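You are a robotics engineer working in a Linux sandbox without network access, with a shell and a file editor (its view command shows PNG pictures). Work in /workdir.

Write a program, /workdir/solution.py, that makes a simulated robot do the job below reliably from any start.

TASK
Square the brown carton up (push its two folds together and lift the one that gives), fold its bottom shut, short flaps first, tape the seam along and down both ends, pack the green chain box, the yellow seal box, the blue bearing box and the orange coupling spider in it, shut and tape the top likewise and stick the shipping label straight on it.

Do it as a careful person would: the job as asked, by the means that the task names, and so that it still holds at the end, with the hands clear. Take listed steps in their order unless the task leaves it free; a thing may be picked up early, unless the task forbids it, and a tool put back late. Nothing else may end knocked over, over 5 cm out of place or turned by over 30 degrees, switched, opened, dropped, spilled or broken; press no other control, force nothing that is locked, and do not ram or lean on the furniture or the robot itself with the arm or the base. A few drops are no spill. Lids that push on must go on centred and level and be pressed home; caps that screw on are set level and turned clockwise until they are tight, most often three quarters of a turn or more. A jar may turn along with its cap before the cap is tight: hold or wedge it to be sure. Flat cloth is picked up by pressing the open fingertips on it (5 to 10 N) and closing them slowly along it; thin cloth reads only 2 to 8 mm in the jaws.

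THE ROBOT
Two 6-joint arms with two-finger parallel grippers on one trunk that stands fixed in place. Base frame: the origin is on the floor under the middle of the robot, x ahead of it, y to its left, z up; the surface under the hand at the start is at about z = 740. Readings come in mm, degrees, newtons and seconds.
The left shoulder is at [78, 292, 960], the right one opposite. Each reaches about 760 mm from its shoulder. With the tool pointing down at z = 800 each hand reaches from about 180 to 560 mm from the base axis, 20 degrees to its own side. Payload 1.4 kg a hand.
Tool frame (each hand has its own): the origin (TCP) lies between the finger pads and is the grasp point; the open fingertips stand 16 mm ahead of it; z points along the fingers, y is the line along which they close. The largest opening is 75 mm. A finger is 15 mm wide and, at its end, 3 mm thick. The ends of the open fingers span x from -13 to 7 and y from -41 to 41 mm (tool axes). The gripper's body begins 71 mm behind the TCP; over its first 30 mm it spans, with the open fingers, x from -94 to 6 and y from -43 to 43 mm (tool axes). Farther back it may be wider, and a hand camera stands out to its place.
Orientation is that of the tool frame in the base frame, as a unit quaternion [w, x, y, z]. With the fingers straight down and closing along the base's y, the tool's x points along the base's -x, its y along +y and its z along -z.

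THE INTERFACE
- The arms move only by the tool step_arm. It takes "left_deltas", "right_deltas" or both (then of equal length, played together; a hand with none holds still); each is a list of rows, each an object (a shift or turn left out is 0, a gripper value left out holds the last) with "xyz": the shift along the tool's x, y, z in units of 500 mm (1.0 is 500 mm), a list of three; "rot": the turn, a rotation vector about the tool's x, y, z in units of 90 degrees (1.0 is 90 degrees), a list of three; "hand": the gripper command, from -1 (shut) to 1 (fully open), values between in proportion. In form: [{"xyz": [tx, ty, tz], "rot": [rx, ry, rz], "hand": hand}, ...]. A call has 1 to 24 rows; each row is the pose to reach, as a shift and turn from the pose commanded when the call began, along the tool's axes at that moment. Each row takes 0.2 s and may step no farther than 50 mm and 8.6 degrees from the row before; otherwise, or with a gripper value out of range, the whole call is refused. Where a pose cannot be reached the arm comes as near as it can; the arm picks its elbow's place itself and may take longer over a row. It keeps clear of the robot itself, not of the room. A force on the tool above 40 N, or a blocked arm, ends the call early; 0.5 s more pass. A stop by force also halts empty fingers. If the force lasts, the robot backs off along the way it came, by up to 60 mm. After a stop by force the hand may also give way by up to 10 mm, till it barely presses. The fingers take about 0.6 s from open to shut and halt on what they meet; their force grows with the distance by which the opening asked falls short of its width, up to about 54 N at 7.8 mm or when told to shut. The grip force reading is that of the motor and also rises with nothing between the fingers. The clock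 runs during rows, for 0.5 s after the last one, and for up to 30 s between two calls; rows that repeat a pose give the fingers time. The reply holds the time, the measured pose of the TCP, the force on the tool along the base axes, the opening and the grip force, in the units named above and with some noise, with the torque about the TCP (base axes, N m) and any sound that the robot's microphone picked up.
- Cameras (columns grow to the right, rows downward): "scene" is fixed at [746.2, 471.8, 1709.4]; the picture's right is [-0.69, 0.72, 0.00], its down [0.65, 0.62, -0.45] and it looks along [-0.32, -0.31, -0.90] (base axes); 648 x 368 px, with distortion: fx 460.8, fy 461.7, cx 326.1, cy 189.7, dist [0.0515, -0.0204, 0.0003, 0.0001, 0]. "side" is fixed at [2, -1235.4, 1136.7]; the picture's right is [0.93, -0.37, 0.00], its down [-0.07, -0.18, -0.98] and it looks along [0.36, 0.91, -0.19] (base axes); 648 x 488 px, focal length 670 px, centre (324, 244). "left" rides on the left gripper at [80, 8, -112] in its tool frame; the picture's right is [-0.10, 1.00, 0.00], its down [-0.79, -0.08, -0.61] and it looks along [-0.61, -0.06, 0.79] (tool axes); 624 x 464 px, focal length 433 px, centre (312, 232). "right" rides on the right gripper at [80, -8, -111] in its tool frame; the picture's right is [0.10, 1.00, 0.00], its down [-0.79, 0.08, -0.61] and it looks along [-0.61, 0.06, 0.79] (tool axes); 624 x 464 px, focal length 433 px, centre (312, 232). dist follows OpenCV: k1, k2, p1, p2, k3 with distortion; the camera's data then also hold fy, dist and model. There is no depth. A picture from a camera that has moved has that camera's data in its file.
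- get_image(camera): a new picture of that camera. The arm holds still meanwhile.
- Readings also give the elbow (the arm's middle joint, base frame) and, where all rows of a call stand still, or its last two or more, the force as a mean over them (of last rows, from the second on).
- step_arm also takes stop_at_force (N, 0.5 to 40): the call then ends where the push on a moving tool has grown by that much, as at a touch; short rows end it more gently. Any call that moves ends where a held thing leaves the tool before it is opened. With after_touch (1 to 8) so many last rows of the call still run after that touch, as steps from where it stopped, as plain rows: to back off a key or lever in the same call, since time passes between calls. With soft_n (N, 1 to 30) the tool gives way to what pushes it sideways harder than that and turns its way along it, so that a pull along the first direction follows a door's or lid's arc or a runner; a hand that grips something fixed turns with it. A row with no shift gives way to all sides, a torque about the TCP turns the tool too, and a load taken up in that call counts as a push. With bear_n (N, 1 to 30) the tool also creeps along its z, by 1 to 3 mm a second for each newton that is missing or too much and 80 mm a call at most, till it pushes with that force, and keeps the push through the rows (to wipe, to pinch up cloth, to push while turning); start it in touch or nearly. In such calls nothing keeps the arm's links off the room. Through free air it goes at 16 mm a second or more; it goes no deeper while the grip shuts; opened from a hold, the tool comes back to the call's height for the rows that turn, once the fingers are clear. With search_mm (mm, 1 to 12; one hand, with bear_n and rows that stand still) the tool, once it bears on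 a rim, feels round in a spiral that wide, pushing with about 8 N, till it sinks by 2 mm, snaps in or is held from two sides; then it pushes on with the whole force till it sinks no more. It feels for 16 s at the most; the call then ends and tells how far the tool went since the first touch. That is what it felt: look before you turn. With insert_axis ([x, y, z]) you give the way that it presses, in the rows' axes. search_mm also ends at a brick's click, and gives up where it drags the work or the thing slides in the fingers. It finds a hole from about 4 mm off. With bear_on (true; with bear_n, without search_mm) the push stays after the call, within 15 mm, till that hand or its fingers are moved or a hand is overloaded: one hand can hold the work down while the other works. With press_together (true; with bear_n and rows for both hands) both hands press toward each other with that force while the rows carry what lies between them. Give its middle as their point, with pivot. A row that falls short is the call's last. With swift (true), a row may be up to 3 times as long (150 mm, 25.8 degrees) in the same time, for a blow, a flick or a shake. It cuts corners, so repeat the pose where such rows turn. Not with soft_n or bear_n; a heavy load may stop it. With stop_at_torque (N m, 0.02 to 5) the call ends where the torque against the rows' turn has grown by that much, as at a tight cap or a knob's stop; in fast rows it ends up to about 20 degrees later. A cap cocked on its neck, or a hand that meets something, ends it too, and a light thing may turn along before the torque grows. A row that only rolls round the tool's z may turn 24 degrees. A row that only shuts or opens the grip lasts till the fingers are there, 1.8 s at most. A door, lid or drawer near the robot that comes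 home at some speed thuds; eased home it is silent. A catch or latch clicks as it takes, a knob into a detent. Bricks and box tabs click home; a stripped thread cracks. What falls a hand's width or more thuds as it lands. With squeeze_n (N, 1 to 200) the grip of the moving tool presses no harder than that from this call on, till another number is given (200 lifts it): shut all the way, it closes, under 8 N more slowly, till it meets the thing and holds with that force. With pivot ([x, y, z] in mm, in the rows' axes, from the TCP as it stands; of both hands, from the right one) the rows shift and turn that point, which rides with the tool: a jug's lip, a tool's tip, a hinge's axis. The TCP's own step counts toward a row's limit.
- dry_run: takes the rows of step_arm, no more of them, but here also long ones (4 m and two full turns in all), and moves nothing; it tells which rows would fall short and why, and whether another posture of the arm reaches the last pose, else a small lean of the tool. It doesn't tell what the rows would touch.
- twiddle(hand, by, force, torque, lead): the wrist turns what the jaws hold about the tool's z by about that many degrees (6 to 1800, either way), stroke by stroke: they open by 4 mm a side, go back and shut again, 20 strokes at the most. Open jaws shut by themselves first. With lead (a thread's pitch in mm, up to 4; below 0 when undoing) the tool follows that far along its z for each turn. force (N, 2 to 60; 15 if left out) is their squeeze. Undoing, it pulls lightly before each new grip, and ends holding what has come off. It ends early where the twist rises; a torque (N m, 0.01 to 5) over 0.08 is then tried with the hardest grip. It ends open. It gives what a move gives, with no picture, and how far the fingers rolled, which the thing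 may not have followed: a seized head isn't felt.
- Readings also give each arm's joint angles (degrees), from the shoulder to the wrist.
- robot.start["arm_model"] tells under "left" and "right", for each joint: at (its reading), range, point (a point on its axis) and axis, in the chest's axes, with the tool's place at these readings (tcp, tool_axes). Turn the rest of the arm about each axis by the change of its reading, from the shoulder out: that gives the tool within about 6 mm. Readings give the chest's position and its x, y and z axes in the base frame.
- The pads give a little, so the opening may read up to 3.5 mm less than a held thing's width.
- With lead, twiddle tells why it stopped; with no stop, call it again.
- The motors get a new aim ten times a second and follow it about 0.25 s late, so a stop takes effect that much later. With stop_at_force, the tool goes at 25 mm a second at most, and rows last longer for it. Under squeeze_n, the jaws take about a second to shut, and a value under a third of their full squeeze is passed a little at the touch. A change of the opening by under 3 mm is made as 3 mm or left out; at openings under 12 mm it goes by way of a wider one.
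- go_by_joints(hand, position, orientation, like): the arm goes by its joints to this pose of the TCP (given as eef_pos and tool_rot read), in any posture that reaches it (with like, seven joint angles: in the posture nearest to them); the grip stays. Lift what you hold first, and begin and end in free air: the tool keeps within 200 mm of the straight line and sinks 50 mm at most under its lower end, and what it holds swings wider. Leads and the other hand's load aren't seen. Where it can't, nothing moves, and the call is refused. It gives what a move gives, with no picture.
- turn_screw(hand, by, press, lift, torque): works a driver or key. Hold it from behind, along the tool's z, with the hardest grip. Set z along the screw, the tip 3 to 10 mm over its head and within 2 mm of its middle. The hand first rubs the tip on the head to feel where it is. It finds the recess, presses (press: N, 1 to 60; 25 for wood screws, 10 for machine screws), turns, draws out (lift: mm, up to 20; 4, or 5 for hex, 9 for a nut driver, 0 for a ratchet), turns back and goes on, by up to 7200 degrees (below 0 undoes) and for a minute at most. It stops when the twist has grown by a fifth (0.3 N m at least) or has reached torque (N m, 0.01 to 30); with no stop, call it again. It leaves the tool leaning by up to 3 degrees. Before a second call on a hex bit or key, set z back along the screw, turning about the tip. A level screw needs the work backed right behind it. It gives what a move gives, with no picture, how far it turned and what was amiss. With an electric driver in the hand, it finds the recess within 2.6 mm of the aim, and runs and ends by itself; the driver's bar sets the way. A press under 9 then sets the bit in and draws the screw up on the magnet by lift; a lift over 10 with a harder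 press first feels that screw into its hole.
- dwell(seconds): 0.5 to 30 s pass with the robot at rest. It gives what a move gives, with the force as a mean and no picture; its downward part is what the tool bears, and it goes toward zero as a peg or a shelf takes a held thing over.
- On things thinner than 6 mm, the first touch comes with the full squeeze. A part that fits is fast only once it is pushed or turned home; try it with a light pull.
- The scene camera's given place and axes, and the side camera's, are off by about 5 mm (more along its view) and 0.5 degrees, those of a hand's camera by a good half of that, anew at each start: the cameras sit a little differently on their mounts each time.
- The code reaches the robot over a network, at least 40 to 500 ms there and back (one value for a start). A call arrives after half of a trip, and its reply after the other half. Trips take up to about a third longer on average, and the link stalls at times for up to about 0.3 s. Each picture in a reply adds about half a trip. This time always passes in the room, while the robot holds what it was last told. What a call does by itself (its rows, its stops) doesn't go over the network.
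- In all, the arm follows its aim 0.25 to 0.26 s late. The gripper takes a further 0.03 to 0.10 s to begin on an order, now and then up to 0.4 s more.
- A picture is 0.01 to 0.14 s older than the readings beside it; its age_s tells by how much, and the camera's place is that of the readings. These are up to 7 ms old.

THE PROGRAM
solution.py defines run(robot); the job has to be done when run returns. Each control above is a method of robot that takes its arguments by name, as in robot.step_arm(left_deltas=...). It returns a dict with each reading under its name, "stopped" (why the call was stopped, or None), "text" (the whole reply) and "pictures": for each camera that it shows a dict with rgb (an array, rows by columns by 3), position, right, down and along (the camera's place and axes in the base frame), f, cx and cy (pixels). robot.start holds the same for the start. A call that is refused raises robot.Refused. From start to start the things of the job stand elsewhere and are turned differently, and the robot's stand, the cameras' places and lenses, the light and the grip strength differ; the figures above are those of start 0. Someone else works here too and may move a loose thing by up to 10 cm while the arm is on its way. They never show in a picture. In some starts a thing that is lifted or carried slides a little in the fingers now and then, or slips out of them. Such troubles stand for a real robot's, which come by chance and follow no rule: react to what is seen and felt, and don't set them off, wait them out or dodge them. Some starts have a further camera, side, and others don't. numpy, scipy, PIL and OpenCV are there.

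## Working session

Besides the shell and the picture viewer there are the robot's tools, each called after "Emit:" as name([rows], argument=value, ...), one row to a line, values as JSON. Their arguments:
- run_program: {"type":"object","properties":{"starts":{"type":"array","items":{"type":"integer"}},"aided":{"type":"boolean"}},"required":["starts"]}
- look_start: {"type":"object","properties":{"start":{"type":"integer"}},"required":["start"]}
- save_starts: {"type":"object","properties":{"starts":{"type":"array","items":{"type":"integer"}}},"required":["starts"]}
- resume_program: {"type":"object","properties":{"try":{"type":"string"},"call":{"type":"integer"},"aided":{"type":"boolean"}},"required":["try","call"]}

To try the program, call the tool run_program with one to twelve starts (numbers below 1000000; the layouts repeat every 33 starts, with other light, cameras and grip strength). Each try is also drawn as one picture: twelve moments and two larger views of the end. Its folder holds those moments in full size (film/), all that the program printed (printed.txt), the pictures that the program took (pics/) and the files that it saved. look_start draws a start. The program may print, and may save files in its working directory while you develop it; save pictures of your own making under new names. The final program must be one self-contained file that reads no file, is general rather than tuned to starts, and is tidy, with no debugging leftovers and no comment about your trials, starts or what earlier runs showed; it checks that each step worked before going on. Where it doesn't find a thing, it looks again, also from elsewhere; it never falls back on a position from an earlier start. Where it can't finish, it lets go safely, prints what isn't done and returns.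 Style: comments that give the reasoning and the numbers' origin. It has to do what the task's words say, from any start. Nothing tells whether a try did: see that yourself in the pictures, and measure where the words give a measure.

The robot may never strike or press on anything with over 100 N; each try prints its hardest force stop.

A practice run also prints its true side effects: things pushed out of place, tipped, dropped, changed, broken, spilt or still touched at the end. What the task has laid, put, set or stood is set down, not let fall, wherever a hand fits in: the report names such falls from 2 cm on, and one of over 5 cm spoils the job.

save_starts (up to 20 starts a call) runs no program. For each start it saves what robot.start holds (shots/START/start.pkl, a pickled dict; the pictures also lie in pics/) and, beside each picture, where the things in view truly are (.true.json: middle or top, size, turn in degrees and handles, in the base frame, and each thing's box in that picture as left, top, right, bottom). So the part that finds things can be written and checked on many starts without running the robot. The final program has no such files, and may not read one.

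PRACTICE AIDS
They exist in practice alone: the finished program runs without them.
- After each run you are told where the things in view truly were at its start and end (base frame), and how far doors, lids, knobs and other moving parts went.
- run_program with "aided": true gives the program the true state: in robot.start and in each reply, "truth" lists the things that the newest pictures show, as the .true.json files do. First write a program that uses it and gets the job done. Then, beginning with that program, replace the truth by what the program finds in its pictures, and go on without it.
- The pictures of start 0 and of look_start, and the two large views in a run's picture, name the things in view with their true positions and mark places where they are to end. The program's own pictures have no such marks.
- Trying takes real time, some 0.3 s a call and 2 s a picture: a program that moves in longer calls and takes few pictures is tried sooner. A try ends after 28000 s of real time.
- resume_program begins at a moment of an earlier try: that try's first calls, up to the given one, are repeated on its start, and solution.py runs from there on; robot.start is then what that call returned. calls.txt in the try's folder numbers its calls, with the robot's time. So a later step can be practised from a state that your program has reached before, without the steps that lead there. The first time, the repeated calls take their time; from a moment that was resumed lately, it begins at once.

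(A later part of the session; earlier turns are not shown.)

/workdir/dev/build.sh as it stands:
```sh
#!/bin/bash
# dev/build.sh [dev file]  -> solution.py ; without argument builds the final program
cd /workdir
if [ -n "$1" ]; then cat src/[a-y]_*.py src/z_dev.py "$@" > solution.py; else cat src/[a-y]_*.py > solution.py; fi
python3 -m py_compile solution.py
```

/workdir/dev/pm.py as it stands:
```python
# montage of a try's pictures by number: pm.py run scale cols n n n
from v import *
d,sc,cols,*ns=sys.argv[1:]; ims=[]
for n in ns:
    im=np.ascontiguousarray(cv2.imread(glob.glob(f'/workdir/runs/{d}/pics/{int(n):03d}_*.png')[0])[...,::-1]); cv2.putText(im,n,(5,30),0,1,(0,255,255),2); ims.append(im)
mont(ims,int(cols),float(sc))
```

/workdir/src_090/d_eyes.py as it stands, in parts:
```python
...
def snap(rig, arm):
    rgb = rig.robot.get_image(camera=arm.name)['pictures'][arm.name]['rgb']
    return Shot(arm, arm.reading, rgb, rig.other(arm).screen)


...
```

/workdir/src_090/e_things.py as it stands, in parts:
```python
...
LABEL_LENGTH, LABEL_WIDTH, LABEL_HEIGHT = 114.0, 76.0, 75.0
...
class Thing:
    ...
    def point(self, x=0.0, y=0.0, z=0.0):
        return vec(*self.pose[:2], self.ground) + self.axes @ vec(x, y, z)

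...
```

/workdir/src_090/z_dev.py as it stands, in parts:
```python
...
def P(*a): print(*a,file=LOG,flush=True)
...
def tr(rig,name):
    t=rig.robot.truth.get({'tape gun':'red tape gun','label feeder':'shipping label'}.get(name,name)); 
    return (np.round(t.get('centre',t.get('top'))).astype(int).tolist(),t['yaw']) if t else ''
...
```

View /tmp/m0.png

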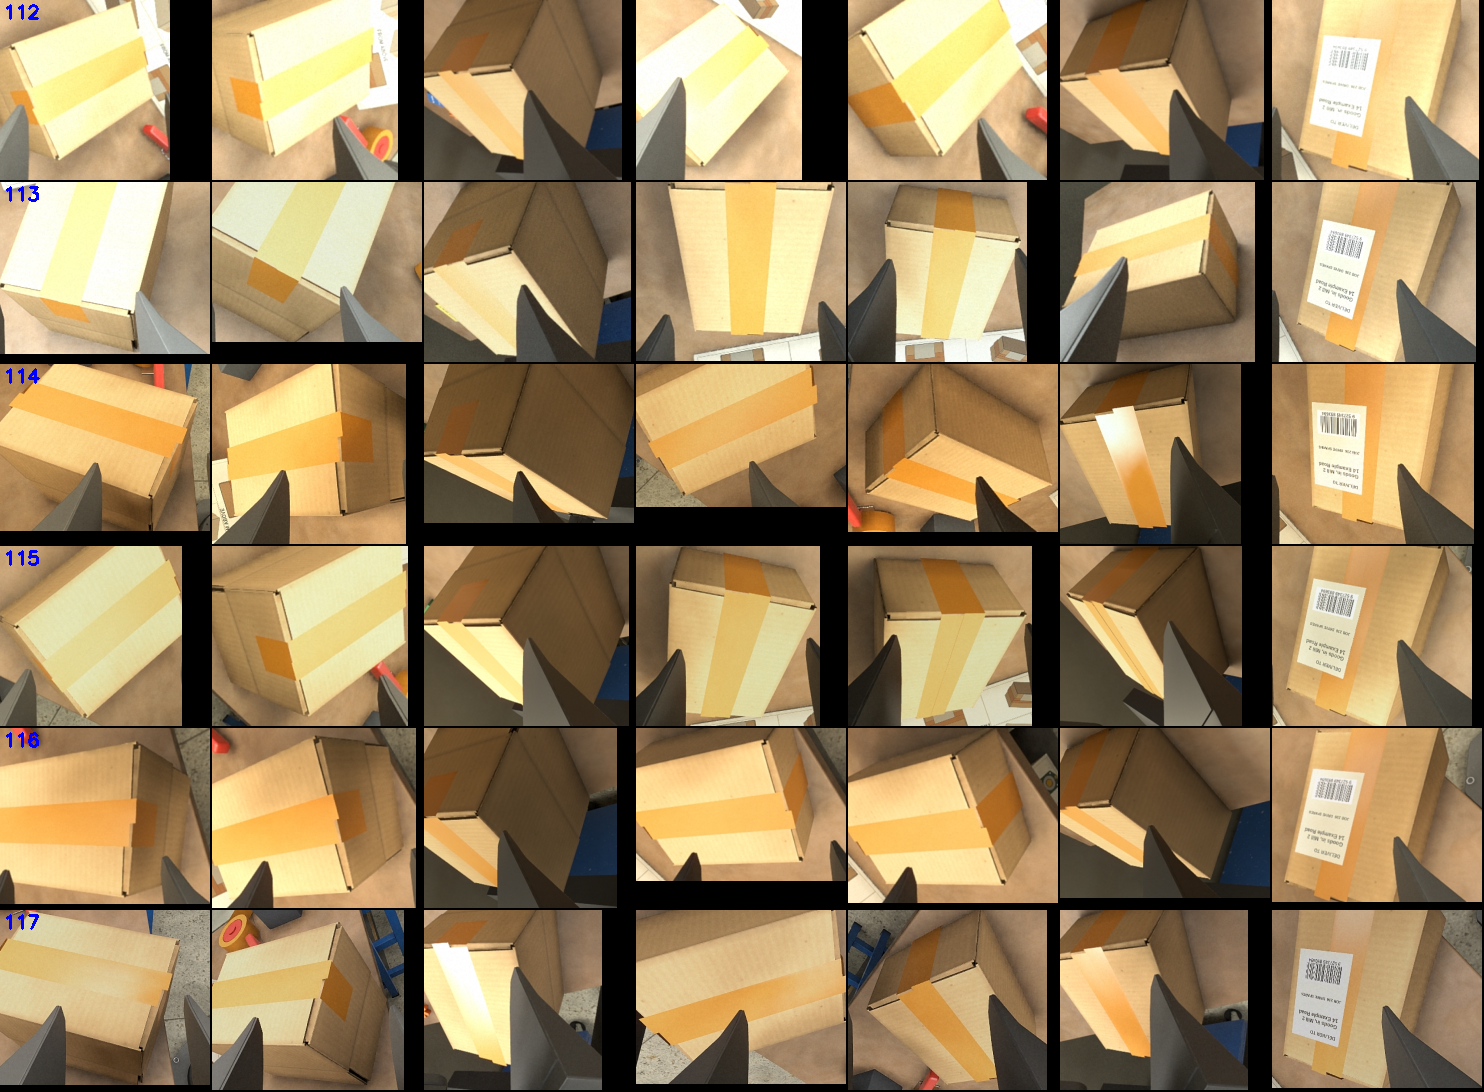

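View /tmp/m1.png

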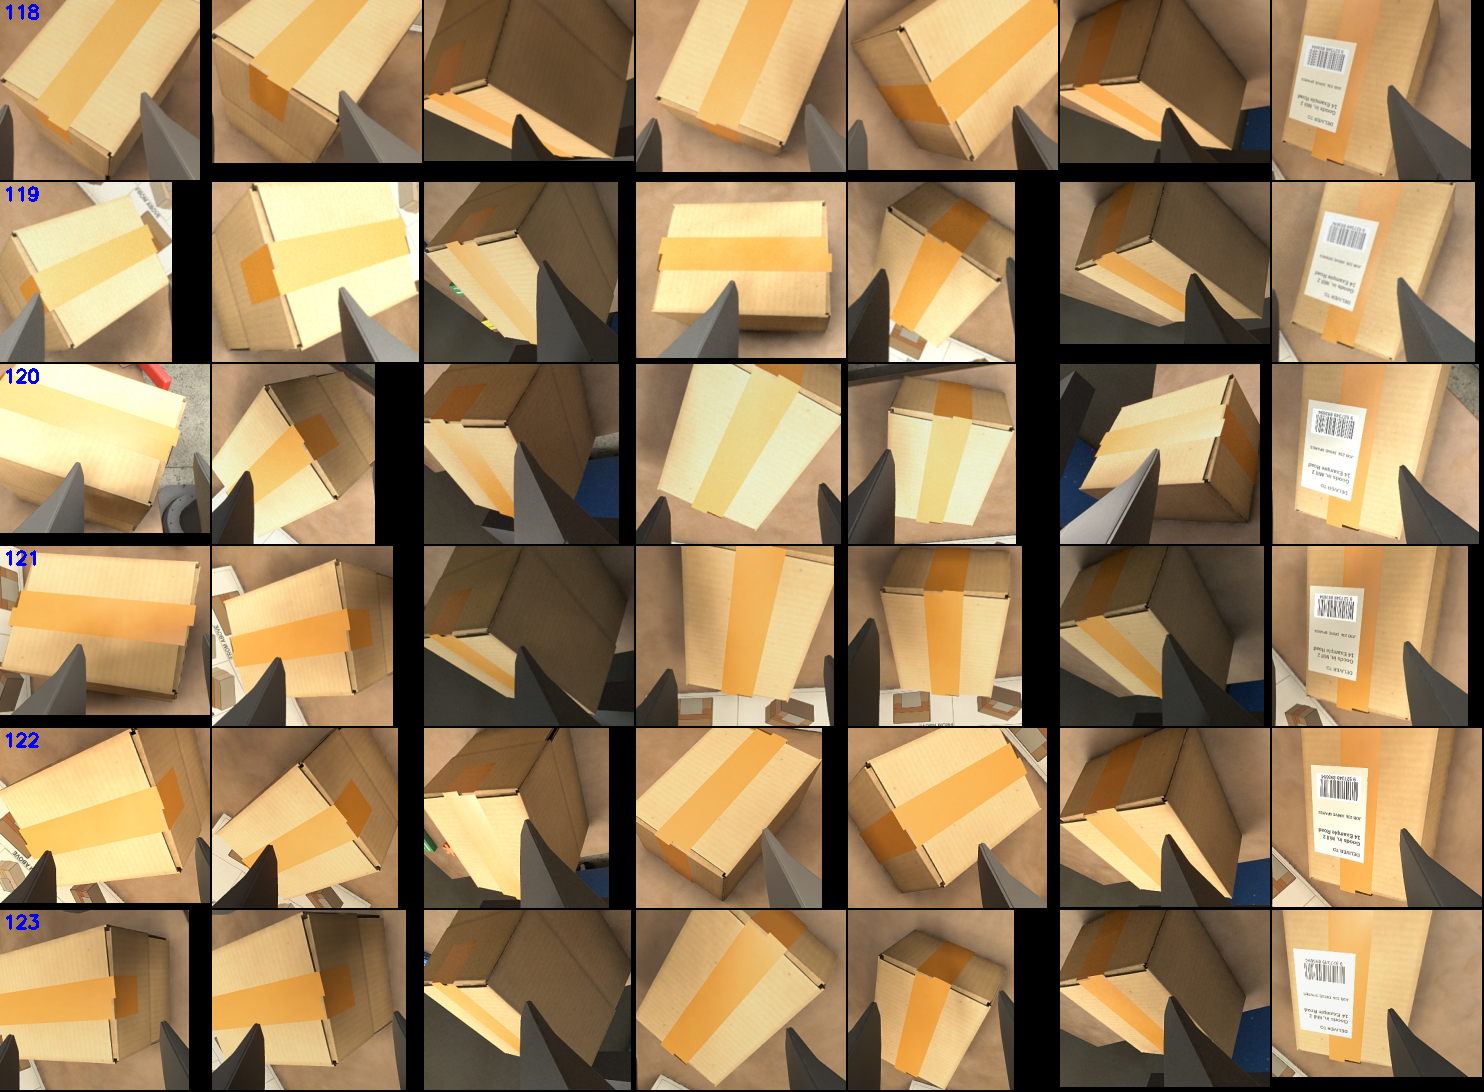

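```bash
cd /workdir; ls runs/091_start122/pics | grep png | sort -n | tail -52 | head -11| tr '\n' ' '; cd dev; python3 pm.py 091_start122 0.55 4 $(ls ../runs/091_start122/pics | grep png | sort -n | awk -F_ '$1>765 && $1<790 {print $1}' | tail -4) 844 846 855 857 922 924 935 959
```

```text
749_left.png 751_right.png 762_left.png 764_right.png 767_right.png 770_right.png 781_left.png 783_left.png 804_left.png 806_left.png 808_left.png 
```

View /tmp/m.png

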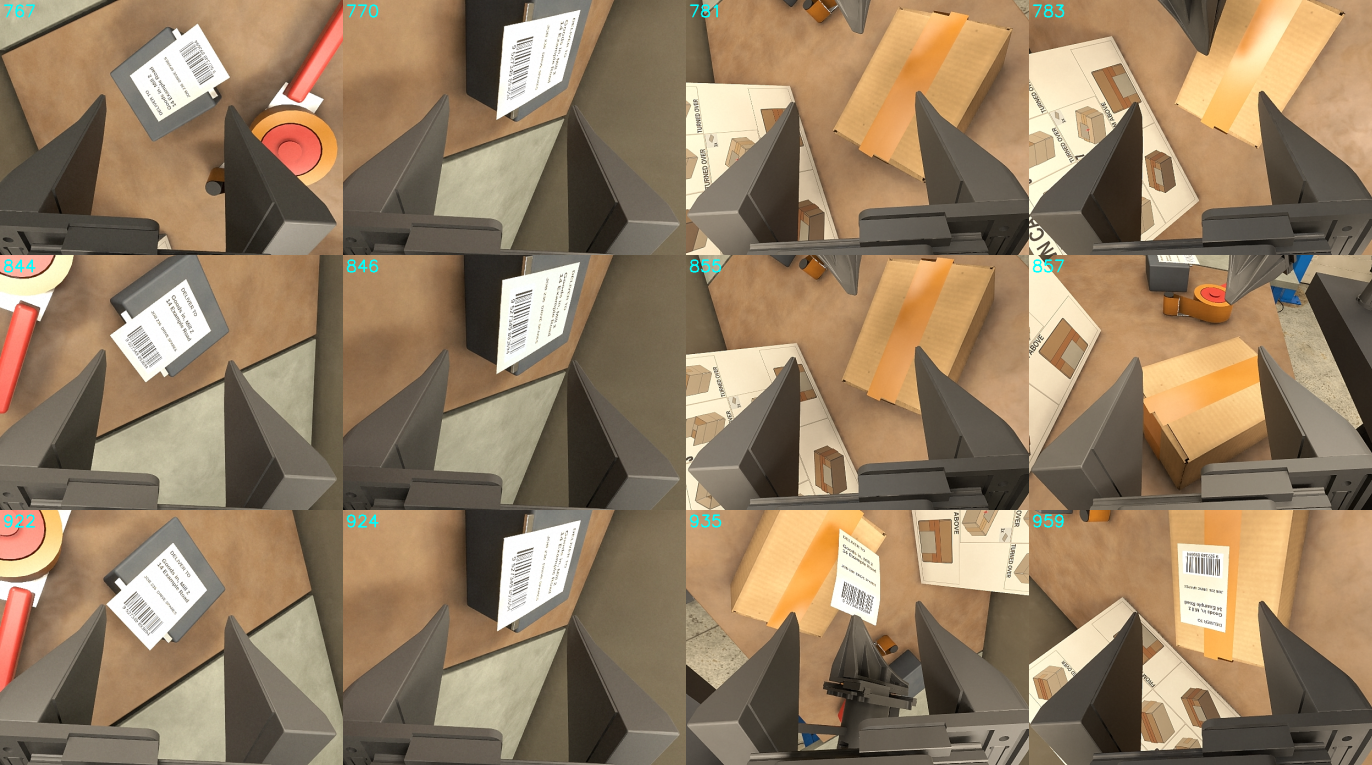

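```bash
cd /workdir
cat > dev/f_peel.py <<'E'
def _peelspy(name):
    f=getattr(Rig,name)
    def g(rig,*a,**k):
        r=f(rig,*a,**k)
        if traceback.extract_stack()[-2].name=='peel' and (name!='move' or isinstance(a[0][rig.right],list)):
            snap(rig,rig.right); fd=rig.feeder
            P('   peel',name,rig.robot.n,(rig.right.tip-fd.point(-LABEL_LENGTH/2,0,LABEL_HEIGHT))@fd.axes,'g%.1f'%rig.right.opening,rig.right.force,fd.pose,tr(rig,'label feeder'))
        return r
    setattr(Rig,name,g)
for _k in('settle','grip','move'): _peelspy(_k)
E
dev/build.sh dev/all.py dev/f_peel.py; grep -n 'def pin' -A22 src/e_things.py; grep -n 'LABEL_\|RANGING =\|WOBBLE =' src/[d-f]_*.py
```

```text
200:    def pin(self, shot, pose):
201-        """Refine a pose on the edges in a shot; returns the share of edges found, and the new pose."""
202-        self.pose[:], swing, wobble = pose, 30 if self.kind.period < 180 else 12, shot.wobble.copy()
203-        search([shot], self, 27.5, np.arange(-swing, swing + 1, 3), 2.5, 6.0)
204-        share = fit([shot], self, [(self.pose, vec(5, 5, 4)), (shot.wobble, RANGING)], (8, 5, 3, 3), 4.0)
205-        shot.wobble[:] = wobble
206-        return share, self.pose.copy()
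207-
208-    def locate(self, shots, plan, allowed):
209-        """Find it in the shots: its colours suggest places, and its edges decide. Chance alone puts about 45 % of
210-        them on some edge, and that is what those out of view count. If it is not found, it keeps its pose."""
211-        found = [(0, self.pose.copy())]
212-        for score, self.pose[:] in list(self.suggest(shots, plan, allowed)):
213-            pose, seen = self.pose.copy(), {shot: shot.shows(self.points(), shot.camera).mean() for shot in shots}
214-            views = sorted((shot for shot in shots if seen[shot] > 0.6),
215-                           key=lambda shot: norm(shot.camera[0] - self.point()))
216-            pins = {shot: self.pin(shot, pose) for shot in views[:3]}
217-            edges = sum(0.45 + (pins[shot][0] - 0.45) * seen[shot] for shot in pins) / max(len(pins), 1)
218-            pose = np.median([pinned for _, pinned in pins.values()] + [pose] * (len(pins) != 1), 0)
219-            if edges + 0.3 * score > 0.68 and allowed.flat[norm(plan.xy - pose[:2]).argmin()]:
220-                found.append((edges + 0.6 * score, pose))
221-        self.pose[:] = max(found, key=lambda place: place[0])[1]
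222-        return len(found) > 1
src/d_eyes.py:7:WOBBLE = vec(1, 1, 1, 0.2, 0.2, 0.2)    # what a calibrated camera still errs from picture to picture
src/d_eyes.py:8:RANGING = vec(0, 0, 8, 0, 0, 0)         # and its distance from a thing, which only a near one of known size reveals
src/e_things.py:110:LABEL_LENGTH, LABEL_WIDTH, LABEL_HEIGHT = 114.0, 76.0, 75.0
src/e_things.py:150:    [(27, 0, 0, 108, 116, 0, 74), (-31, 0, 0, 8, 98, 71, 74), (0, 0, 0, LABEL_LENGTH, LABEL_WIDTH, 74.8, 75.2)],
src/e_things.py:151:    [('white', 75, rectangle(LABEL_LENGTH, LABEL_WIDTH)),
src/e_things.py:152:     ('grey', 74, lambda u, v: rectangle(108, 116, 27)(u, v) & ~rectangle(LABEL_LENGTH, LABEL_WIDTH)(u, v))], 360,
src/e_things.py:154:KINDS['label'] = Kind([(0, 0, 0, LABEL_LENGTH, LABEL_WIDTH, 0, 0.4)],
src/e_things.py:155:                      [('white', 0, rectangle(LABEL_LENGTH, LABEL_WIDTH))], 180,
src/e_things.py:156:                      [(0, 0, LABEL_LENGTH, LABEL_WIDTH, 0.4)])
```

Emit:
run_program(starts=[122,119,124,125,126,127,128,129,130,131,132], aided=true)

```text
start 122: the program ran to its end; ended at 1753 s after 749 calls; force stops 0; side effects: none; picture: runs/092_start122/film.png
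truly, at the start (base frame, mm): brown carton middle [346.0, 75.0, 742.0], turned -87.0 degrees; green chain box middle [442.0, 482.0, 752.0], turned 159.0 degrees; brown carton inside top [301.0, 72.0, 818.0], turned -87.0 degrees; yellow seal box middle [414.0, 312.0, 755.0], turned 7.0 degrees; blue bearing box middle [589.0, 173.0, 750.0], turned -46.0 degrees; orange coupling spider middle [380.0, 231.0, 749.0], turned -106.0 degrees; shipping label middle [550.0, -463.0, 815.0], turned -73.0 degrees; brown carton back bottom flap middle [266.0, -80.0, 751.0], turned to 0.0 degrees (shut 90.0, open 0.0); brown carton back wall middle [355.0, -75.0, 751.0], turned to 178.0 degrees (shut 90.0, open 0.0); brown carton right bottom flap middle [272.0, -110.0, 744.0], turned to -0.0 degrees (shut 90.0, open 0.0); brown carton front bottom flap middle [257.0, 70.0, 742.0], turned to 0.0 degrees (shut 90.0, open 0.0); brown carton left bottom flap middle [259.0, 100.0, 748.0], turned to 0.0 degrees (shut 90.0, open 0.0); brown carton right wall middle [356.0, -105.0, 744.0], turned to 2.0 degrees (shut 90.0, open 0.0); brown carton left wall middle [344.0, 105.0, 748.0], turned to 2.0 degrees (shut 90.0, open 0.0); brown carton back top flap middle [443.0, -70.0, 751.0], turned to 0.0 degrees (shut 90.0, open 0.0); brown carton right top flap middle [441.0, -100.0, 744.0], turned to -0.0 degrees (shut 90.0, open 0.0)
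truly, at the end (base frame, mm): brown carton middle [381.0, 79.0, 792.0], turned 37.0 degrees; green chain box middle [440.0, -22.0, 758.0], turned -141.0 degrees; brown carton inside top [427.0, 18.0, 748.0], turned 37.0 degrees; yellow seal box middle [413.0, 35.0, 762.0], turned -147.0 degrees; blue bearing box middle [417.0, 36.0, 787.0], turned -55.0 degrees; orange coupling spider middle [416.0, 34.0, 806.0], turned 38.0 degrees; shipping label middle [450.0, 2.0, 845.0], turned -53.0 degrees
truly, parts that move: brown carton back bottom flap turns from 90 (shut) to 0 (open) degrees: 0 at the start, 0 to 90.3 on the way, 90 at the end; brown carton back wall turns from 90 (shut) to 0 (open) degrees: 178 at the start, 45 to 178 on the way, 92.6 at the end; brown carton right bottom flap turns from 90 (shut) to 0 (open) degrees: -0 at the start, -0 to 156.3 on the way, 89.7 at the end; brown carton front bottom flap turns from 90 (shut) to 0 (open) degrees: 0 at the start, 0 to 90.3 on the way, 90 at the end; brown carton left bottom flap turns from 90 (shut) to 0 (open) degrees: 0 at the start, 0 to 156.9 on the way, 89.7 at the end; brown carton right wall turns from 90 (shut) to 0 (open) degrees: 2 at the start, 2 to 135 on the way, 87.4 at the end; brown carton left wall turns from 90 (shut) to 0 (open) degrees: 2 at the start, 2 to 135 on the way, 87.4 at the end; brown carton back top flap turns from 90 (shut) to 0 (open) degrees: 0 at the start, -3.9 to 90.4 on the way, 90.3 at the end

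start 119: the program ran to its end; ended at 1583 s after 810 calls; force stops 0; side effects: none; picture: runs/092_start119/film.png
truly, at the start (base frame, mm): brown carton middle [402.0, 56.0, 742.0], turned -90.0 degrees; green chain box middle [406.0, 277.0, 752.0], turned 93.0 degrees; brown carton inside top [357.0, 56.0, 818.0], turned -90.0 degrees; yellow seal box middle [306.0, 366.0, 755.0], turned -10.0 degrees; blue bearing box middle [563.0, 230.0, 750.0], turned 64.0 degrees; orange coupling spider middle [249.0, 227.0, 749.0], turned 38.0 degrees; shipping label middle [481.0, -442.0, 815.0], turned -112.0 degrees; label feeder middle [505.0, -452.0, 777.0], turned -112.0 degrees; red tape gun middle [445.0, -273.0, 769.0], turned -8.0 degrees; brown carton left bottom flap middle [317.0, 86.0, 748.0], turned to 0.0 degrees (shut 90.0, open 0.0); brown carton left wall middle [402.0, 86.0, 748.0], turned to 2.0 degrees (shut 90.0, open 0.0); brown carton front bottom flap middle [313.0, 56.0, 742.0], turned to 0.0 degrees (shut 90.0, open 0.0); brown carton left top flap middle [487.0, 86.0, 748.0], turned to 0.0 degrees (shut 90.0, open 0.0); brown carton right bottom flap middle [317.0, -124.0, 744.0], turned to -0.0 degrees (shut 90.0, open 0.0); brown carton front top flap middle [491.0, 56.0, 742.0], turned to 0.0 degrees (shut 90.0, open 0.0); brown carton right wall middle [402.0, -124.0, 744.0], turned to 2.0 degrees (shut 90.0, open 0.0)
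truly, at the end (base frame, mm): brown carton middle [379.0, 75.0, 792.0], turned 37.0 degrees; green chain box middle [442.0, -30.0, 758.0], turned 40.0 degrees; brown carton inside top [426.0, 14.0, 748.0], turned 37.0 degrees; yellow seal box middle [412.0, 28.0, 762.0], turned -147.0 degrees; blue bearing box middle [416.0, 28.0, 787.0], turned -144.0 degrees; orange coupling spider middle [417.0, 28.0, 806.0], turned -83.0 degrees; shipping label middle [451.0, -1.0, 845.0], turned -52.0 degrees
truly, parts that move: brown carton left bottom flap turns from 90 (shut) to 0 (open) degrees: 0 at the start, 0 to 165.5 on the way, 89.7 at the end; brown carton left wall turns from 90 (shut) to 0 (open) degrees: 2 at the start, 2 to 135 on the way, 87.4 at the end; brown carton front bottom flap turns from 90 (shut) to 0 (open) degrees: 0 at the start, -0.5 to 90.4 on the way, 90 at the end; brown carton left top flap turns from 90 (shut) to 0 (open) degrees: 0 at the start, 0 to 163.1 on the way, 92.1 at the end; brown carton right bottom flap turns from 90 (shut) to 0 (open) degrees: -0 at the start, -0 to 165.9 on the way, 89.7 at the end; brown carton front top flap turns from 90 (shut) to 0 (open) degrees: 0 at the start, -0.1 to 90.4 on the way, 90.3 at the end; brown carton right wall turns from 90 (shut) to 0 (open) degrees: 2 at the start, 2 to 135 on the way, 87.4 at the end; brown carton back bottom flap turns from 90 (shut) to 0 (open) degrees: 0 at the start, 0 to 90.3 on the way, 90 at the end

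start 124: the program ran to its end; ended at 1650 s after 741 calls; force stops 0; side effects: none; picture: runs/092_start124/film.png
truly, at the start (base frame, mm): green chain box middle [564.0, 462.0, 752.0], turned 124.0 degrees; brown carton inside top [343.0, 284.0, 818.0], turned -102.0 degrees; yellow seal box middle [365.0, 612.0, 755.0], turned 51.0 degrees; blue bearing box middle [461.0, 445.0, 750.0], turned 101.0 degrees; orange coupling spider middle [559.0, 177.0, 749.0], turned -105.0 degrees; shipping label middle [513.0, -371.0, 815.0], turned -74.0 degrees; label feeder middle [538.0, -364.0, 777.0], turned -74.0 degrees; red tape gun middle [459.0, -193.0, 769.0], turned -3.0 degrees; brown carton left bottom flap middle [310.0, 321.0, 748.0], turned to 0.0 degrees (shut 90.0, open 0.0); brown carton front bottom flap middle [300.0, 293.0, 742.0], turned to 0.0 degrees (shut 90.0, open 0.0); brown carton left wall middle [393.0, 304.0, 748.0], turned to 2.0 degrees (shut 90.0, open 0.0)
truly, at the end (base frame, mm): brown carton middle [379.0, 77.0, 792.0], turned 37.0 degrees; green chain box middle [439.0, -29.0, 758.0], turned 35.0 degrees; brown carton inside top [425.0, 16.0, 748.0], turned 37.0 degrees; yellow seal box middle [413.0, 27.0, 762.0], turned 35.0 degrees; blue bearing box middle [417.0, 29.0, 787.0], turned -144.0 degrees; orange coupling spider middle [419.0, 30.0, 806.0], turned 158.0 degrees; shipping label middle [453.0, 1.0, 845.0], turned -53.0 degrees
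truly, parts that move: brown carton left bottom flap turns from 90 (shut) to 0 (open) degrees: 0 at the start, 0 to 158.4 on the way, 89.7 at the end; brown carton front bottom flap turns from 90 (shut) to 0 (open) degrees: 0 at the start, -0.1 to 90.3 on the way, 90 at the end; brown carton left wall turns from 90 (shut) to 0 (open) degrees: 2 at the start, 2 to 135 on the way, 88 at the end; brown carton left top flap turns from 90 (shut) to 0 (open) degrees: 0 at the start, 0 to 152.6 on the way, 90 at the end; brown carton front top flap turns from 90 (shut) to 0 (open) degrees: 0 at the start, -0.2 to 90.3 on the way, 90.2 at the end; brown carton back top flap turns from 90 (shut) to 0 (open) degrees: 0 at the start, -4.1 to 90.3 on the way, 90.3 at the end; brown carton back wall turns from 90 (shut) to 0 (open) degrees: 178 at the start, 45 to 178 on the way, 92 at the end; brown carton right top flap turns from 90 (shut) to 0 (open) degrees: -0 at the start, -0.1 to 156.4 on the way, 90 at the end

start 125: the program ran to its end; ended at 1528 s after 766 calls; force stops 0; side effects: none; picture: runs/092_start125/film.png
truly, at the start (base frame, mm): brown carton middle [415.0, 20.0, 742.0], turned -90.0 degrees; green chain box middle [405.0, 325.0, 752.0], turned 163.0 degrees; brown carton inside top [370.0, 20.0, 818.0], turned -90.0 degrees; yellow seal box middle [289.0, 394.0, 755.0], turned 91.0 degrees; blue bearing box middle [429.0, 186.0, 750.0], turned -111.0 degrees; orange coupling spider middle [524.0, 292.0, 749.0], turned 117.0 degrees; shipping label middle [560.0, -468.0, 815.0], turned -97.0 degrees; brown carton left bottom flap middle [330.0, 50.0, 748.0], turned to 0.0 degrees (shut 90.0, open 0.0); brown carton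 front bottom flap middle [326.0, 20.0, 742.0], turned to 0.0 degrees (shut 90.0, open 0.0); brown carton left wall middle [415.0, 50.0, 748.0], turned to 2.0 degrees (shut 90.0, open 0.0); red tape gun middle [434.0, -301.0, 769.0], turned 2.0 degrees; brown carton left top flap middle [500.0, 50.0, 748.0], turned to 0.0 degrees (shut 90.0, open 0.0); brown carton right bottom flap middle [330.0, -160.0, 744.0], turned to -0.0 degrees (shut 90.0, open 0.0); brown carton front top flap middle [504.0, 20.0, 742.0], turned to 0.0 degrees (shut 90.0, open 0.0); label feeder middle [586.0, -471.0, 777.0], turned -97.0 degrees; brown carton back bottom flap middle [326.0, -130.0, 751.0], turned to 0.0 degrees (shut 90.0, open 0.0)
truly, at the end (base frame, mm): brown carton middle [381.0, 75.0, 792.0], turned 39.0 degrees; green chain box middle [442.0, -26.0, 759.0], turned -145.0 degrees; brown carton inside top [429.0, 15.0, 748.0], turned 39.0 degrees; yellow seal box middle [415.0, 32.0, 762.0], turned -147.0 degrees; blue bearing box middle [417.0, 31.0, 787.0], turned 127.0 degrees; orange coupling spider middle [422.0, 33.0, 806.0], turned -142.0 degrees; shipping label middle [453.0, -5.0, 845.0], turned -52.0 degrees
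truly, parts that move: brown carton left bottom flap turns from 90 (shut) to 0 (open) degrees: 0 at the start, 0 to 158.3 on the way, 89.7 at the end; brown carton front bottom flap turns from 90 (shut) to 0 (open) degrees: 0 at the start, -0.3 to 90.3 on the way, 90 at the end; brown carton left wall turns from 90 (shut) to 0 (open) degrees: 2 at the start, 2 to 135 on the way, 87.4 at the end; brown carton left top flap turns from 90 (shut) to 0 (open) degrees: 0 at the start, 0 to 156.7 on the way, 90 at the end; brown carton right bottom flap turns from 90 (shut) to 0 (open) degrees: -0 at the start, -0 to 157.9 on the way, 89.7 at the end; brown carton front top flap turns from 90 (shut) to 0 (open) degrees: 0 at the start, -1.1 to 90.3 on the way, 90.2 at the end; brown carton back bottom flap turns from 90 (shut) to 0 (open) degrees: 0 at the start, -0.5 to 90.3 on the way, 90 at the end; brown carton back wall turns from 90 (shut) to 0 (open) degrees: 178 at the start, 45 to 178 on the way, 92.6 at the end

start 126: the program ran to its end; ended at 1671 s after 876 calls; force stops 0; side effects: none; picture: runs/092_start126/film.png
truly, at the start (base frame, mm): brown carton middle [438.0, -42.0, 742.0], turned 14.0 degrees; green chain box middle [623.0, 300.0, 752.0], turned 18.0 degrees; brown carton inside top [449.0, -85.0, 818.0], turned 14.0 degrees; yellow seal box middle [418.0, 353.0, 755.0], turned -114.0 degrees; blue bearing box middle [419.0, 143.0, 750.0], turned -178.0 degrees; orange coupling spider middle [580.0, 199.0, 749.0], turned 137.0 degrees; shipping label middle [422.0, -480.0, 815.0], turned -116.0 degrees; brown carton left bottom flap middle [429.0, -132.0, 748.0], turned to 0.0 degrees (shut 90.0, open 0.0);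 brown carton front bottom flap middle [459.0, -128.0, 742.0], turned to 0.0 degrees (shut 90.0, open 0.0); brown carton left wall middle [408.0, -49.0, 748.0], turned to 2.0 degrees (shut 90.0, open 0.0); red tape gun middle [470.0, -307.0, 769.0], turned 8.0 degrees; brown carton left top flap middle [388.0, 33.0, 748.0], turned to 0.0 degrees (shut 90.0, open 0.0); brown carton front top flap middle [416.0, 44.0, 742.0], turned to 0.0 degrees (shut 90.0, open 0.0); brown carton back bottom flap middle [605.0, -92.0, 751.0], turned to 0.0 degrees (shut 90.0, open 0.0); brown carton back wall middle [583.0, -5.0, 751.0], turned to 178.0 degrees (shut 90.0, open 0.0); brown carton right bottom flap middle [633.0, -80.0, 744.0], turned to -0.0 degrees (shut 90.0, open 0.0)
truly, at the end (base frame, mm): brown carton middle [375.0, 80.0, 792.0], turned 38.0 degrees; green chain box middle [439.0, -20.0, 759.0], turned -146.0 degrees; brown carton inside top [422.0, 19.0, 748.0], turned 38.0 degrees; yellow seal box middle [408.0, 35.0, 762.0], turned -146.0 degrees; blue bearing box middle [410.0, 35.0, 787.0], turned -54.0 degrees; orange coupling spider middle [411.0, 32.0, 806.0], turned -142.0 degrees; shipping label middle [450.0, 5.0, 845.0], turned -52.0 degrees
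truly, parts that move: brown carton left bottom flap turns from 90 (shut) to 0 (open) degrees: 0 at the start, 0 to 158.9 on the way, 89.7 at the end; brown carton front bottom flap turns from 90 (shut) to 0 (open) degrees: 0 at the start, 0 to 90.3 on the way, 90 at the end; brown carton left wall turns from 90 (shut) to 0 (open) degrees: 2 at the start, 2 to 135 on the way, 87.4 at the end; brown carton left top flap turns from 90 (shut) to 0 (open) degrees: 0 at the start, 0 to 156.7 on the way, 90 at the end; brown carton front top flap turns from 90 (shut) to 0 (open) degrees: 0 at the start, -0.9 to 90.3 on the way, 90.2 at the end; brown carton back bottom flap turns from 90 (shut) to 0 (open) degrees: 0 at the start, 0 to 90.3 on the way, 90 at the end; brown carton back wall turns from 90 (shut) to 0 (open) degrees: 178 at the start, 45 to 178 on the way, 92.6 at the end; brown carton right bottom flap turns from 90 (shut) to 0 (open) degrees: -0 at the start, -0 to 156.7 on the way, 89.7 at the end
Trying again: the yellow seal box slipped out of the fingers.

start 127: the program ran to its end; ended at 1736 s after 849 calls; force stops 0; side effects: none; picture: runs/092_start127/film.png
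truly, at the start (base frame, mm): brown carton middle [465.0, 70.0, 742.0], turned -90.0 degrees; green chain box middle [634.0, 242.0, 752.0], turned -18.0 degrees; brown carton inside top [420.0, 70.0, 818.0], turned -90.0 degrees; yellow seal box middle [341.0, 367.0, 755.0], turned -91.0 degrees; blue bearing box middle [571.0, 432.0, 750.0], turned -80.0 degrees; orange coupling spider middle [423.0, 349.0, 749.0], turned 116.0 degrees; shipping label middle [545.0, -420.0, 815.0], turned -90.0 degrees; brown carton back bottom flap middle [376.0, -80.0, 751.0], turned to 0.0 degrees (shut 90.0, open 0.0); brown carton right bottom flap middle [380.0, -110.0, 744.0], turned to -0.0 degrees (shut 90.0, open 0.0); brown carton front bottom flap middle [376.0, 70.0, 742.0], turned to 0.0 degrees (shut 90.0, open 0.0); brown carton left bottom flap middle [380.0, 100.0, 748.0], turned to 0.0 degrees (shut 90.0, open 0.0); brown carton back wall middle [465.0, -80.0, 751.0], turned to 178.0 degrees (shut 90.0, open 0.0); brown carton right wall middle [465.0, -110.0, 744.0], turned to 2.0 degrees (shut 90.0, open 0.0); brown carton left wall middle [465.0, 100.0, 748.0], turned to 2.0 degrees (shut 90.0, open 0.0); brown carton left top flap middle [550.0, 100.0, 748.0], turned to 0.0 degrees (shut 90.0, open 0.0); brown carton back top flap middle [554.0, -80.0, 751.0], turned to 0.0 degrees (shut 90.0, open 0.0)
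truly, at the end (base frame, mm): brown carton middle [381.0, 77.0, 792.0], turned 36.0 degrees; green chain box middle [438.0, -26.0, 759.0], turned -148.0 degrees; brown carton inside top [426.0, 15.0, 748.0], turned 36.0 degrees; yellow seal box middle [415.0, 30.0, 762.0], turned 31.0 degrees; blue bearing box middle [419.0, 32.0, 787.0], turned 34.0 degrees; orange coupling spider middle [418.0, 31.0, 806.0], turned -85.0 degrees; shipping label middle [452.0, -1.0, 845.0], turned -54.0 degrees
truly, parts that move: brown carton back bottom flap turns from 90 (shut) to 0 (open) degrees: 0 at the start, 0 to 90.3 on the way, 90 at the end; brown carton right bottom flap turns from 90 (shut) to 0 (open) degrees: -0 at the start, -0 to 158.9 on the way, 89.7 at the end; brown carton front bottom flap turns from 90 (shut) to 0 (open) degrees: 0 at the start, -0.5 to 90.3 on the way, 90 at the end; brown carton left bottom flap turns from 90 (shut) to 0 (open) degrees: 0 at the start, 0 to 159.2 on the way, 89.7 at the end; brown carton back wall turns from 90 (shut) to 0 (open) degrees: 178 at the start, 45 to 178 on the way, 92.6 at the end; brown carton right wall turns from 90 (shut) to 0 (open) degrees: 2 at the start, 2 to 135 on the way, 87.4 at the end; brown carton left wall turns from 90 (shut) to 0 (open) degrees: 2 at the start, 2 to 135 on the way, 87.4 at the end; brown carton left top flap turns from 90 (shut) to 0 (open) degrees: 0 at the start, 0 to 157.1 on the way, 90 at the end

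start 128: the program ran to its end; ended at 1508 s after 746 calls; force stops 0; side effects: none; picture: runs/092_start128/film.png
truly, at the start (base frame, mm): brown carton middle [515.0, 170.0, 742.0], turned -90.0 degrees; green chain box middle [538.0, 365.0, 752.0], turned 28.0 degrees; brown carton inside top [470.0, 170.0, 818.0], turned -90.0 degrees; yellow seal box middle [430.0, 575.0, 755.0], turned -48.0 degrees; blue bearing box middle [659.0, 335.0, 750.0], turned -6.0 degrees; orange coupling spider middle [650.0, 492.0, 749.0], turned 49.0 degrees; shipping label middle [595.0, -320.0, 815.0], turned -90.0 degrees; brown carton back bottom flap middle [426.0, 20.0, 751.0], turned to 0.0 degrees (shut 90.0, open 0.0); brown carton right bottom flap middle [430.0, -10.0, 744.0], turned to -0.0 degrees (shut 90.0, open 0.0); brown carton front bottom flap middle [426.0, 170.0, 742.0], turned to 0.0 degrees (shut 90.0, open 0.0); brown carton back wall middle [515.0, 20.0, 751.0], turned to 178.0 degrees (shut 90.0, open 0.0); brown carton right wall middle [515.0, -10.0, 744.0], turned to 2.0 degrees (shut 90.0, open 0.0); brown carton left bottom flap middle [430.0, 200.0, 748.0], turned to 0.0 degrees (shut 90.0, open 0.0); brown carton left wall middle [515.0, 200.0, 748.0], turned to 2.0 degrees (shut 90.0, open 0.0); red tape gun middle [533.0, -171.0, 769.0], turned 2.0 degrees; brown carton back top flap middle [604.0, 20.0, 751.0], turned to 0.0 degrees (shut 90.0, open 0.0)
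truly, at the end (base frame, mm): brown carton middle [396.0, 79.0, 792.0], turned 38.0 degrees; green chain box middle [457.0, -21.0, 759.0], turned -146.0 degrees; brown carton inside top [442.0, 18.0, 748.0], turned 38.0 degrees; yellow seal box middle [430.0, 32.0, 762.0], turned -146.0 degrees; blue bearing box middle [432.0, 35.0, 787.0], turned -144.0 degrees; orange coupling spider middle [433.0, 34.0, 806.0], turned 99.0 degrees; shipping label middle [471.0, 4.0, 845.0], turned -52.0 degrees
truly, parts that move: brown carton back bottom flap turns from 90 (shut) to 0 (open) degrees: 0 at the start, 0 to 90.3 on the way, 90 at the end; brown carton right bottom flap turns from 90 (shut) to 0 (open) degrees: -0 at the start, -0 to 156.5 on the way, 89.7 at the end; brown carton front bottom flap turns from 90 (shut) to 0 (open) degrees: 0 at the start, -0.6 to 90.3 on the way, 90 at the end; brown carton back wall turns from 90 (shut) to 0 (open) degrees: 178 at the start, 45 to 178 on the way, 92.6 at the end; brown carton right wall turns from 90 (shut) to 0 (open) degrees: 2 at the start, 2 to 135 on the way, 87.4 at the end; brown carton left bottom flap turns from 90 (shut) to 0 (open) degrees: 0 at the start, 0 to 157.5 on the way, 89.7 at the end; brown carton left wall turns from 90 (shut) to 0 (open) degrees: 2 at the start, 2 to 135 on the way, 87.4 at the end; brown carton back top flap turns from 90 (shut) to 0 (open) degrees: 0 at the start, -0.8 to 90.3 on the way, 90.3 at the end

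start 129: the program ran to its end; ended at 1825 s after 760 calls; force stops 0; side effects: none; picture: runs/092_start129/film.png
truly, at the start (base frame, mm): brown carton middle [465.0, 20.0, 742.0], turned -90.0 degrees; green chain box middle [513.0, 227.0, 752.0], turned -104.0 degrees; brown carton inside top [420.0, 20.0, 818.0], turned -90.0 degrees; yellow seal box middle [628.0, 191.0, 755.0], turned 156.0 degrees; blue bearing box middle [444.0, 428.0, 750.0], turned -65.0 degrees; orange coupling spider middle [335.0, 396.0, 749.0], turned 5.0 degrees; shipping label middle [545.0, -470.0, 815.0], turned -90.0 degrees; brown carton back bottom flap middle [376.0, -130.0, 751.0], turned to 0.0 degrees (shut 90.0, open 0.0); brown carton right bottom flap middle [380.0, -160.0, 744.0], turned to -0.0 degrees (shut 90.0, open 0.0); brown carton front bottom flap middle [376.0, 20.0, 742.0], turned to 0.0 degrees (shut 90.0, open 0.0); brown carton left bottom flap middle [380.0, 50.0, 748.0], turned to 0.0 degrees (shut 90.0, open 0.0); brown carton back wall middle [465.0, -130.0, 751.0], turned to 178.0 degrees (shut 90.0, open 0.0); brown carton right wall middle [465.0, -160.0, 744.0], turned to 2.0 degrees (shut 90.0, open 0.0); brown carton left wall middle [465.0, 50.0, 748.0], turned to 2.0 degrees (shut 90.0, open 0.0); brown carton back top flap middle [554.0, -130.0, 751.0], turned to 0.0 degrees (shut 90.0, open 0.0); brown carton front top flap middle [554.0, 20.0, 742.0], turned to 0.0 degrees (shut 90.0, open 0.0)
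truly, at the end (base frame, mm): brown carton middle [374.0, 71.0, 792.0], turned 37.0 degrees; green chain box middle [435.0, -31.0, 759.0], turned 34.0 degrees; brown carton inside top [420.0, 10.0, 748.0], turned 37.0 degrees; yellow seal box middle [409.0, 22.0, 762.0], turned 32.0 degrees; blue bearing box middle [414.0, 26.0, 787.0], turned 35.0 degrees; orange coupling spider middle [412.0, 23.0, 806.0], turned -82.0 degrees; shipping label middle [450.0, -6.0, 845.0], turned -52.0 degrees
truly, parts that move: brown carton back bottom flap turns from 90 (shut) to 0 (open) degrees: 0 at the start, 0 to 90.3 on the way, 90 at the end; brown carton right bottom flap turns from 90 (shut) to 0 (open) degrees: -0 at the start, -0 to 157.6 on the way, 89.7 at the end; brown carton front bottom flap turns from 90 (shut) to 0 (open) degrees: 0 at the start, -0.2 to 90.3 on the way, 90 at the end; brown carton left bottom flap turns from 90 (shut) to 0 (open) degrees: 0 at the start, 0 to 157.5 on the way, 89.7 at the end; brown carton back wall turns from 90 (shut) to 0 (open) degrees: 178 at the start, 45 to 178 on the way, 92.6 at the end; brown carton right wall turns from 90 (shut) to 0 (open) degrees: 2 at the start, 2 to 135 on the way, 87.4 at the end; brown carton left wall turns from 90 (shut) to 0 (open) degrees: 2 at the start, 2 to 135 on the way, 87.4 at the end; brown carton back top flap turns from 90 (shut) to 0 (open) degrees: 0 at the start, -1.2 to 90.4 on the way, 90.4 at the end

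start 130: the program ran to its end; ended at 1836 s after 775 calls; force stops 0; side effects: none; picture: runs/092_start130/film.png
truly, at the start (base frame, mm): green chain box middle [460.0, 315.0, 752.0], turned -83.0 degrees; brown carton inside top [415.0, 56.0, 818.0], turned -102.0 degrees; yellow seal box middle [584.0, 368.0, 755.0], turned 66.0 degrees; blue bearing box middle [354.0, 357.0, 750.0], turned -62.0 degrees; orange coupling spider middle [578.0, 239.0, 749.0], turned -37.0 degrees; shipping label middle [463.0, -437.0, 815.0], turned -127.0 degrees; brown carton back bottom flap middle [341.0, -81.0, 751.0], turned to 0.0 degrees (shut 90.0, open 0.0); brown carton right bottom flap middle [338.0, -112.0, 744.0], turned to -0.0 degrees (shut 90.0, open 0.0); brown carton back wall middle [428.0, -100.0, 751.0], turned to 178.0 degrees (shut 90.0, open 0.0); brown carton front bottom flap middle [372.0, 65.0, 742.0], turned to 0.0 degrees (shut 90.0, open 0.0); brown carton right wall middle [421.0, -129.0, 744.0], turned to 2.0 degrees (shut 90.0, open 0.0); brown carton left bottom flap middle [382.0, 94.0, 748.0], turned to 0.0 degrees (shut 90.0, open 0.0); brown carton left wall middle [465.0, 76.0, 748.0], turned to 2.0 degrees (shut 90.0, open 0.0); brown carton back top flap middle [514.0, -118.0, 751.0], turned to 0.0 degrees (shut 90.0, open 0.0); brown carton right top flap middle [504.0, -147.0, 744.0], turned to -0.0 degrees (shut 90.0, open 0.0); brown carton front top flap middle [545.0, 29.0, 742.0], turned to 0.0 degrees (shut 90.0, open 0.0)
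truly, at the end (base frame, mm): brown carton middle [390.0, 82.0, 792.0], turned 37.0 degrees; green chain box middle [450.0, -18.0, 759.0], turned -146.0 degrees; brown carton inside top [436.0, 21.0, 748.0], turned 37.0 degrees; yellow seal box middle [422.0, 36.0, 762.0], turned -148.0 degrees; blue bearing box middle [428.0, 38.0, 787.0], turned 125.0 degrees; orange coupling spider middle [423.0, 36.0, 806.0], turned -88.0 degrees; shipping label middle [461.0, 5.0, 845.0], turned -53.0 degrees
truly, parts that move: brown carton back bottom flap turns from 90 (shut) to 0 (open) degrees: 0 at the start, 0 to 90.3 on the way, 90 at the end; brown carton right bottom flap turns from 90 (shut) to 0 (open) degrees: -0 at the start, -0 to 160.3 on the way, 89.7 at the end; brown carton back wall turns from 90 (shut) to 0 (open) degrees: 178 at the start, 45 to 178 on the way, 92.5 at the end; brown carton front bottom flap turns from 90 (shut) to 0 (open) degrees: 0 at the start, -0.2 to 90.4 on the way, 90 at the end; brown carton right wall turns from 90 (shut) to 0 (open) degrees: 2 at the start, 2 to 135 on the way, 87.5 at the end; brown carton left bottom flap turns from 90 (shut) to 0 (open) degrees: 0 at the start, 0 to 158.4 on the way, 89.7 at the end; brown carton left wall turns from 90 (shut) to 0 (open) degrees: 2 at the start, 2 to 135 on the way, 87.5 at the end; brown carton back top flap turns from 90 (shut) to 0 (open) degrees: 0 at the start, -4 to 90.3 on the way, 90.3 at the end

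start 131: the program ran to its end; ended at 1545 s after 768 calls; force stops 0; side effects: none; picture: runs/092_start131/film.png
truly, at the start (base frame, mm): brown carton middle [410.0, 52.0, 742.0], turned -71.0 degrees; green chain box middle [481.0, 425.0, 752.0], turned -30.0 degrees; brown carton inside top [368.0, 37.0, 818.0], turned -71.0 degrees; yellow seal box middle [326.0, 355.0, 755.0], turned 171.0 degrees; blue bearing box middle [308.0, 270.0, 750.0], turned 23.0 degrees; orange coupling spider middle [408.0, 250.0, 749.0], turned -41.0 degrees; shipping label middle [385.0, -477.0, 815.0], turned -83.0 degrees; label feeder middle [410.0, -474.0, 777.0], turned -83.0 degrees; red tape gun middle [408.0, -280.0, 769.0], turned 11.0 degrees; brown carton left wall middle [400.0, 80.0, 748.0], turned to 2.0 degrees (shut 90.0, open 0.0); brown carton left bottom flap middle [320.0, 52.0, 748.0], turned to 0.0 degrees (shut 90.0, open 0.0); brown carton left top flap middle [481.0, 108.0, 748.0], turned to 0.0 degrees (shut 90.0, open 0.0); brown carton front bottom flap middle [326.0, 23.0, 742.0], turned to 0.0 degrees (shut 90.0, open 0.0); brown carton right bottom flap middle [388.0, -146.0, 744.0], turned to -0.0 degrees (shut 90.0, open 0.0); brown carton front top flap middle [494.0, 81.0, 742.0], turned to 0.0 degrees (shut 90.0, open 0.0); brown carton back bottom flap middle [375.0, -119.0, 751.0], turned to 0.0 degrees (shut 90.0, open 0.0)
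truly, at the end (base frame, mm): brown carton middle [380.0, 78.0, 792.0], turned 37.0 degrees; green chain box middle [442.0, -25.0, 759.0], turned 33.0 degrees; brown carton inside top [426.0, 17.0, 748.0], turned 37.0 degrees; yellow seal box middle [417.0, 32.0, 762.0], turned 33.0 degrees; blue bearing box middle [419.0, 31.0, 787.0], turned 125.0 degrees; orange coupling spider middle [418.0, 29.0, 806.0], turned -83.0 degrees; shipping label middle [450.0, 0.0, 845.0], turned -53.0 degrees
truly, parts that move: brown carton left wall turns from 90 (shut) to 0 (open) degrees: 2 at the start, 2 to 135 on the way, 87.4 at the end; brown carton left bottom flap turns from 90 (shut) to 0 (open) degrees: 0 at the start, 0 to 159.2 on the way, 89.7 at the end; brown carton left top flap turns from 90 (shut) to 0 (open) degrees: 0 at the start, 0 to 166.7 on the way, 91 at the end; brown carton front bottom flap turns from 90 (shut) to 0 (open) degrees: 0 at the start, -0.1 to 90.3 on the way, 90 at the end; brown carton right bottom flap turns from 90 (shut) to 0 (open) degrees: -0 at the start, -0 to 157 on the way, 89.7 at the end; brown carton front top flap turns from 90 (shut) to 0 (open) degrees: 0 at the start, -0.5 to 90.3 on the way, 90.2 at the end; brown carton back bottom flap turns from 90 (shut) to 0 (open) degrees: 0 at the start, 0 to 90.3 on the way, 90 at the end; brown carton back top flap turns from 90 (shut) to 0 (open) degrees: 0 at the start, -2.3 to 90.4 on the way, 90.3 at the end

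start 132: the program ran to its end; ended at 1766 s after 745 calls; force stops 0; side effects: none; picture: runs/092_start132/film.png
truly, at the start (base frame, mm): brown carton middle [434.0, 64.0, 742.0], turned -67.0 degrees; green chain box middle [622.0, 223.0, 752.0], turned 82.0 degrees; brown carton inside top [394.0, 46.0, 818.0], turned -67.0 degrees; yellow seal box middle [391.0, 442.0, 755.0], turned -177.0 degrees; blue bearing box middle [383.0, 312.0, 750.0], turned 55.0 degrees; orange coupling spider middle [488.0, 451.0, 749.0], turned -32.0 degrees; shipping label middle [554.0, -434.0, 815.0], turned -97.0 degrees; brown carton front bottom flap middle [353.0, 29.0, 742.0], turned to 0.0 degrees (shut 90.0, open 0.0); brown carton left bottom flap middle [345.0, 58.0, 748.0], turned to 0.0 degrees (shut 90.0, open 0.0); brown carton back bottom flap middle [412.0, -109.0, 751.0], turned to 0.0 degrees (shut 90.0, open 0.0); brown carton right bottom flap middle [428.0, -135.0, 744.0], turned to -0.0 degrees (shut 90.0, open 0.0); brown carton left wall middle [423.0, 92.0, 748.0], turned to 2.0 degrees (shut 90.0, open 0.0); brown carton back wall middle [494.0, -74.0, 751.0], turned to 178.0 degrees (shut 90.0, open 0.0); brown carton left top flap middle [501.0, 125.0, 748.0], turned to 0.0 degrees (shut 90.0, open 0.0); brown carton front top flap middle [516.0, 99.0, 742.0], turned to 0.0 degrees (shut 90.0, open 0.0); red tape gun middle [496.0, -253.0, 769.0], turned -2.0 degrees
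truly, at the end (base frame, mm): brown carton middle [389.0, 82.0, 792.0], turned 38.0 degrees; green chain box middle [452.0, -20.0, 759.0], turned -146.0 degrees; brown carton inside top [436.0, 21.0, 748.0], turned 38.0 degrees; yellow seal box middle [424.0, 36.0, 762.0], turned -145.0 degrees; blue bearing box middle [421.0, 37.0, 787.0], turned -53.0 degrees; orange coupling spider middle [426.0, 35.0, 806.0], turned 97.0 degrees; shipping label middle [459.0, 0.0, 845.0], turned -53.0 degrees
truly, parts that move: brown carton front bottom flap turns from 90 (shut) to 0 (open) degrees: 0 at the start, -0.3 to 90.3 on the way, 90 at the end; brown carton left bottom flap turns from 90 (shut) to 0 (open) degrees: 0 at the start, 0 to 158.9 on the way, 89.7 at the end; brown carton back bottom flap turns from 90 (shut) to 0 (open) degrees: 0 at the start, 0 to 90.3 on the way, 90 at the end; brown carton right bottom flap turns from 90 (shut) to 0 (open) degrees: -0 at the start, -0 to 157.2 on the way, 89.7 at the end; brown carton left wall turns from 90 (shut) to 0 (open) degrees: 2 at the start, 2 to 135 on the way, 88.3 at the end; brown carton back wall turns from 90 (shut) to 0 (open) degrees: 178 at the start, 45 to 178 on the way, 91.7 at the end; brown carton left top flap turns from 90 (shut) to 0 (open) degrees: 0 at the start, 0 to 154 on the way, 90 at the end; brown carton front top flap turns from 90 (shut) to 0 (open) degrees: 0 at the start, -0.6 to 90.3 on the way, 90.1 at the end
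```

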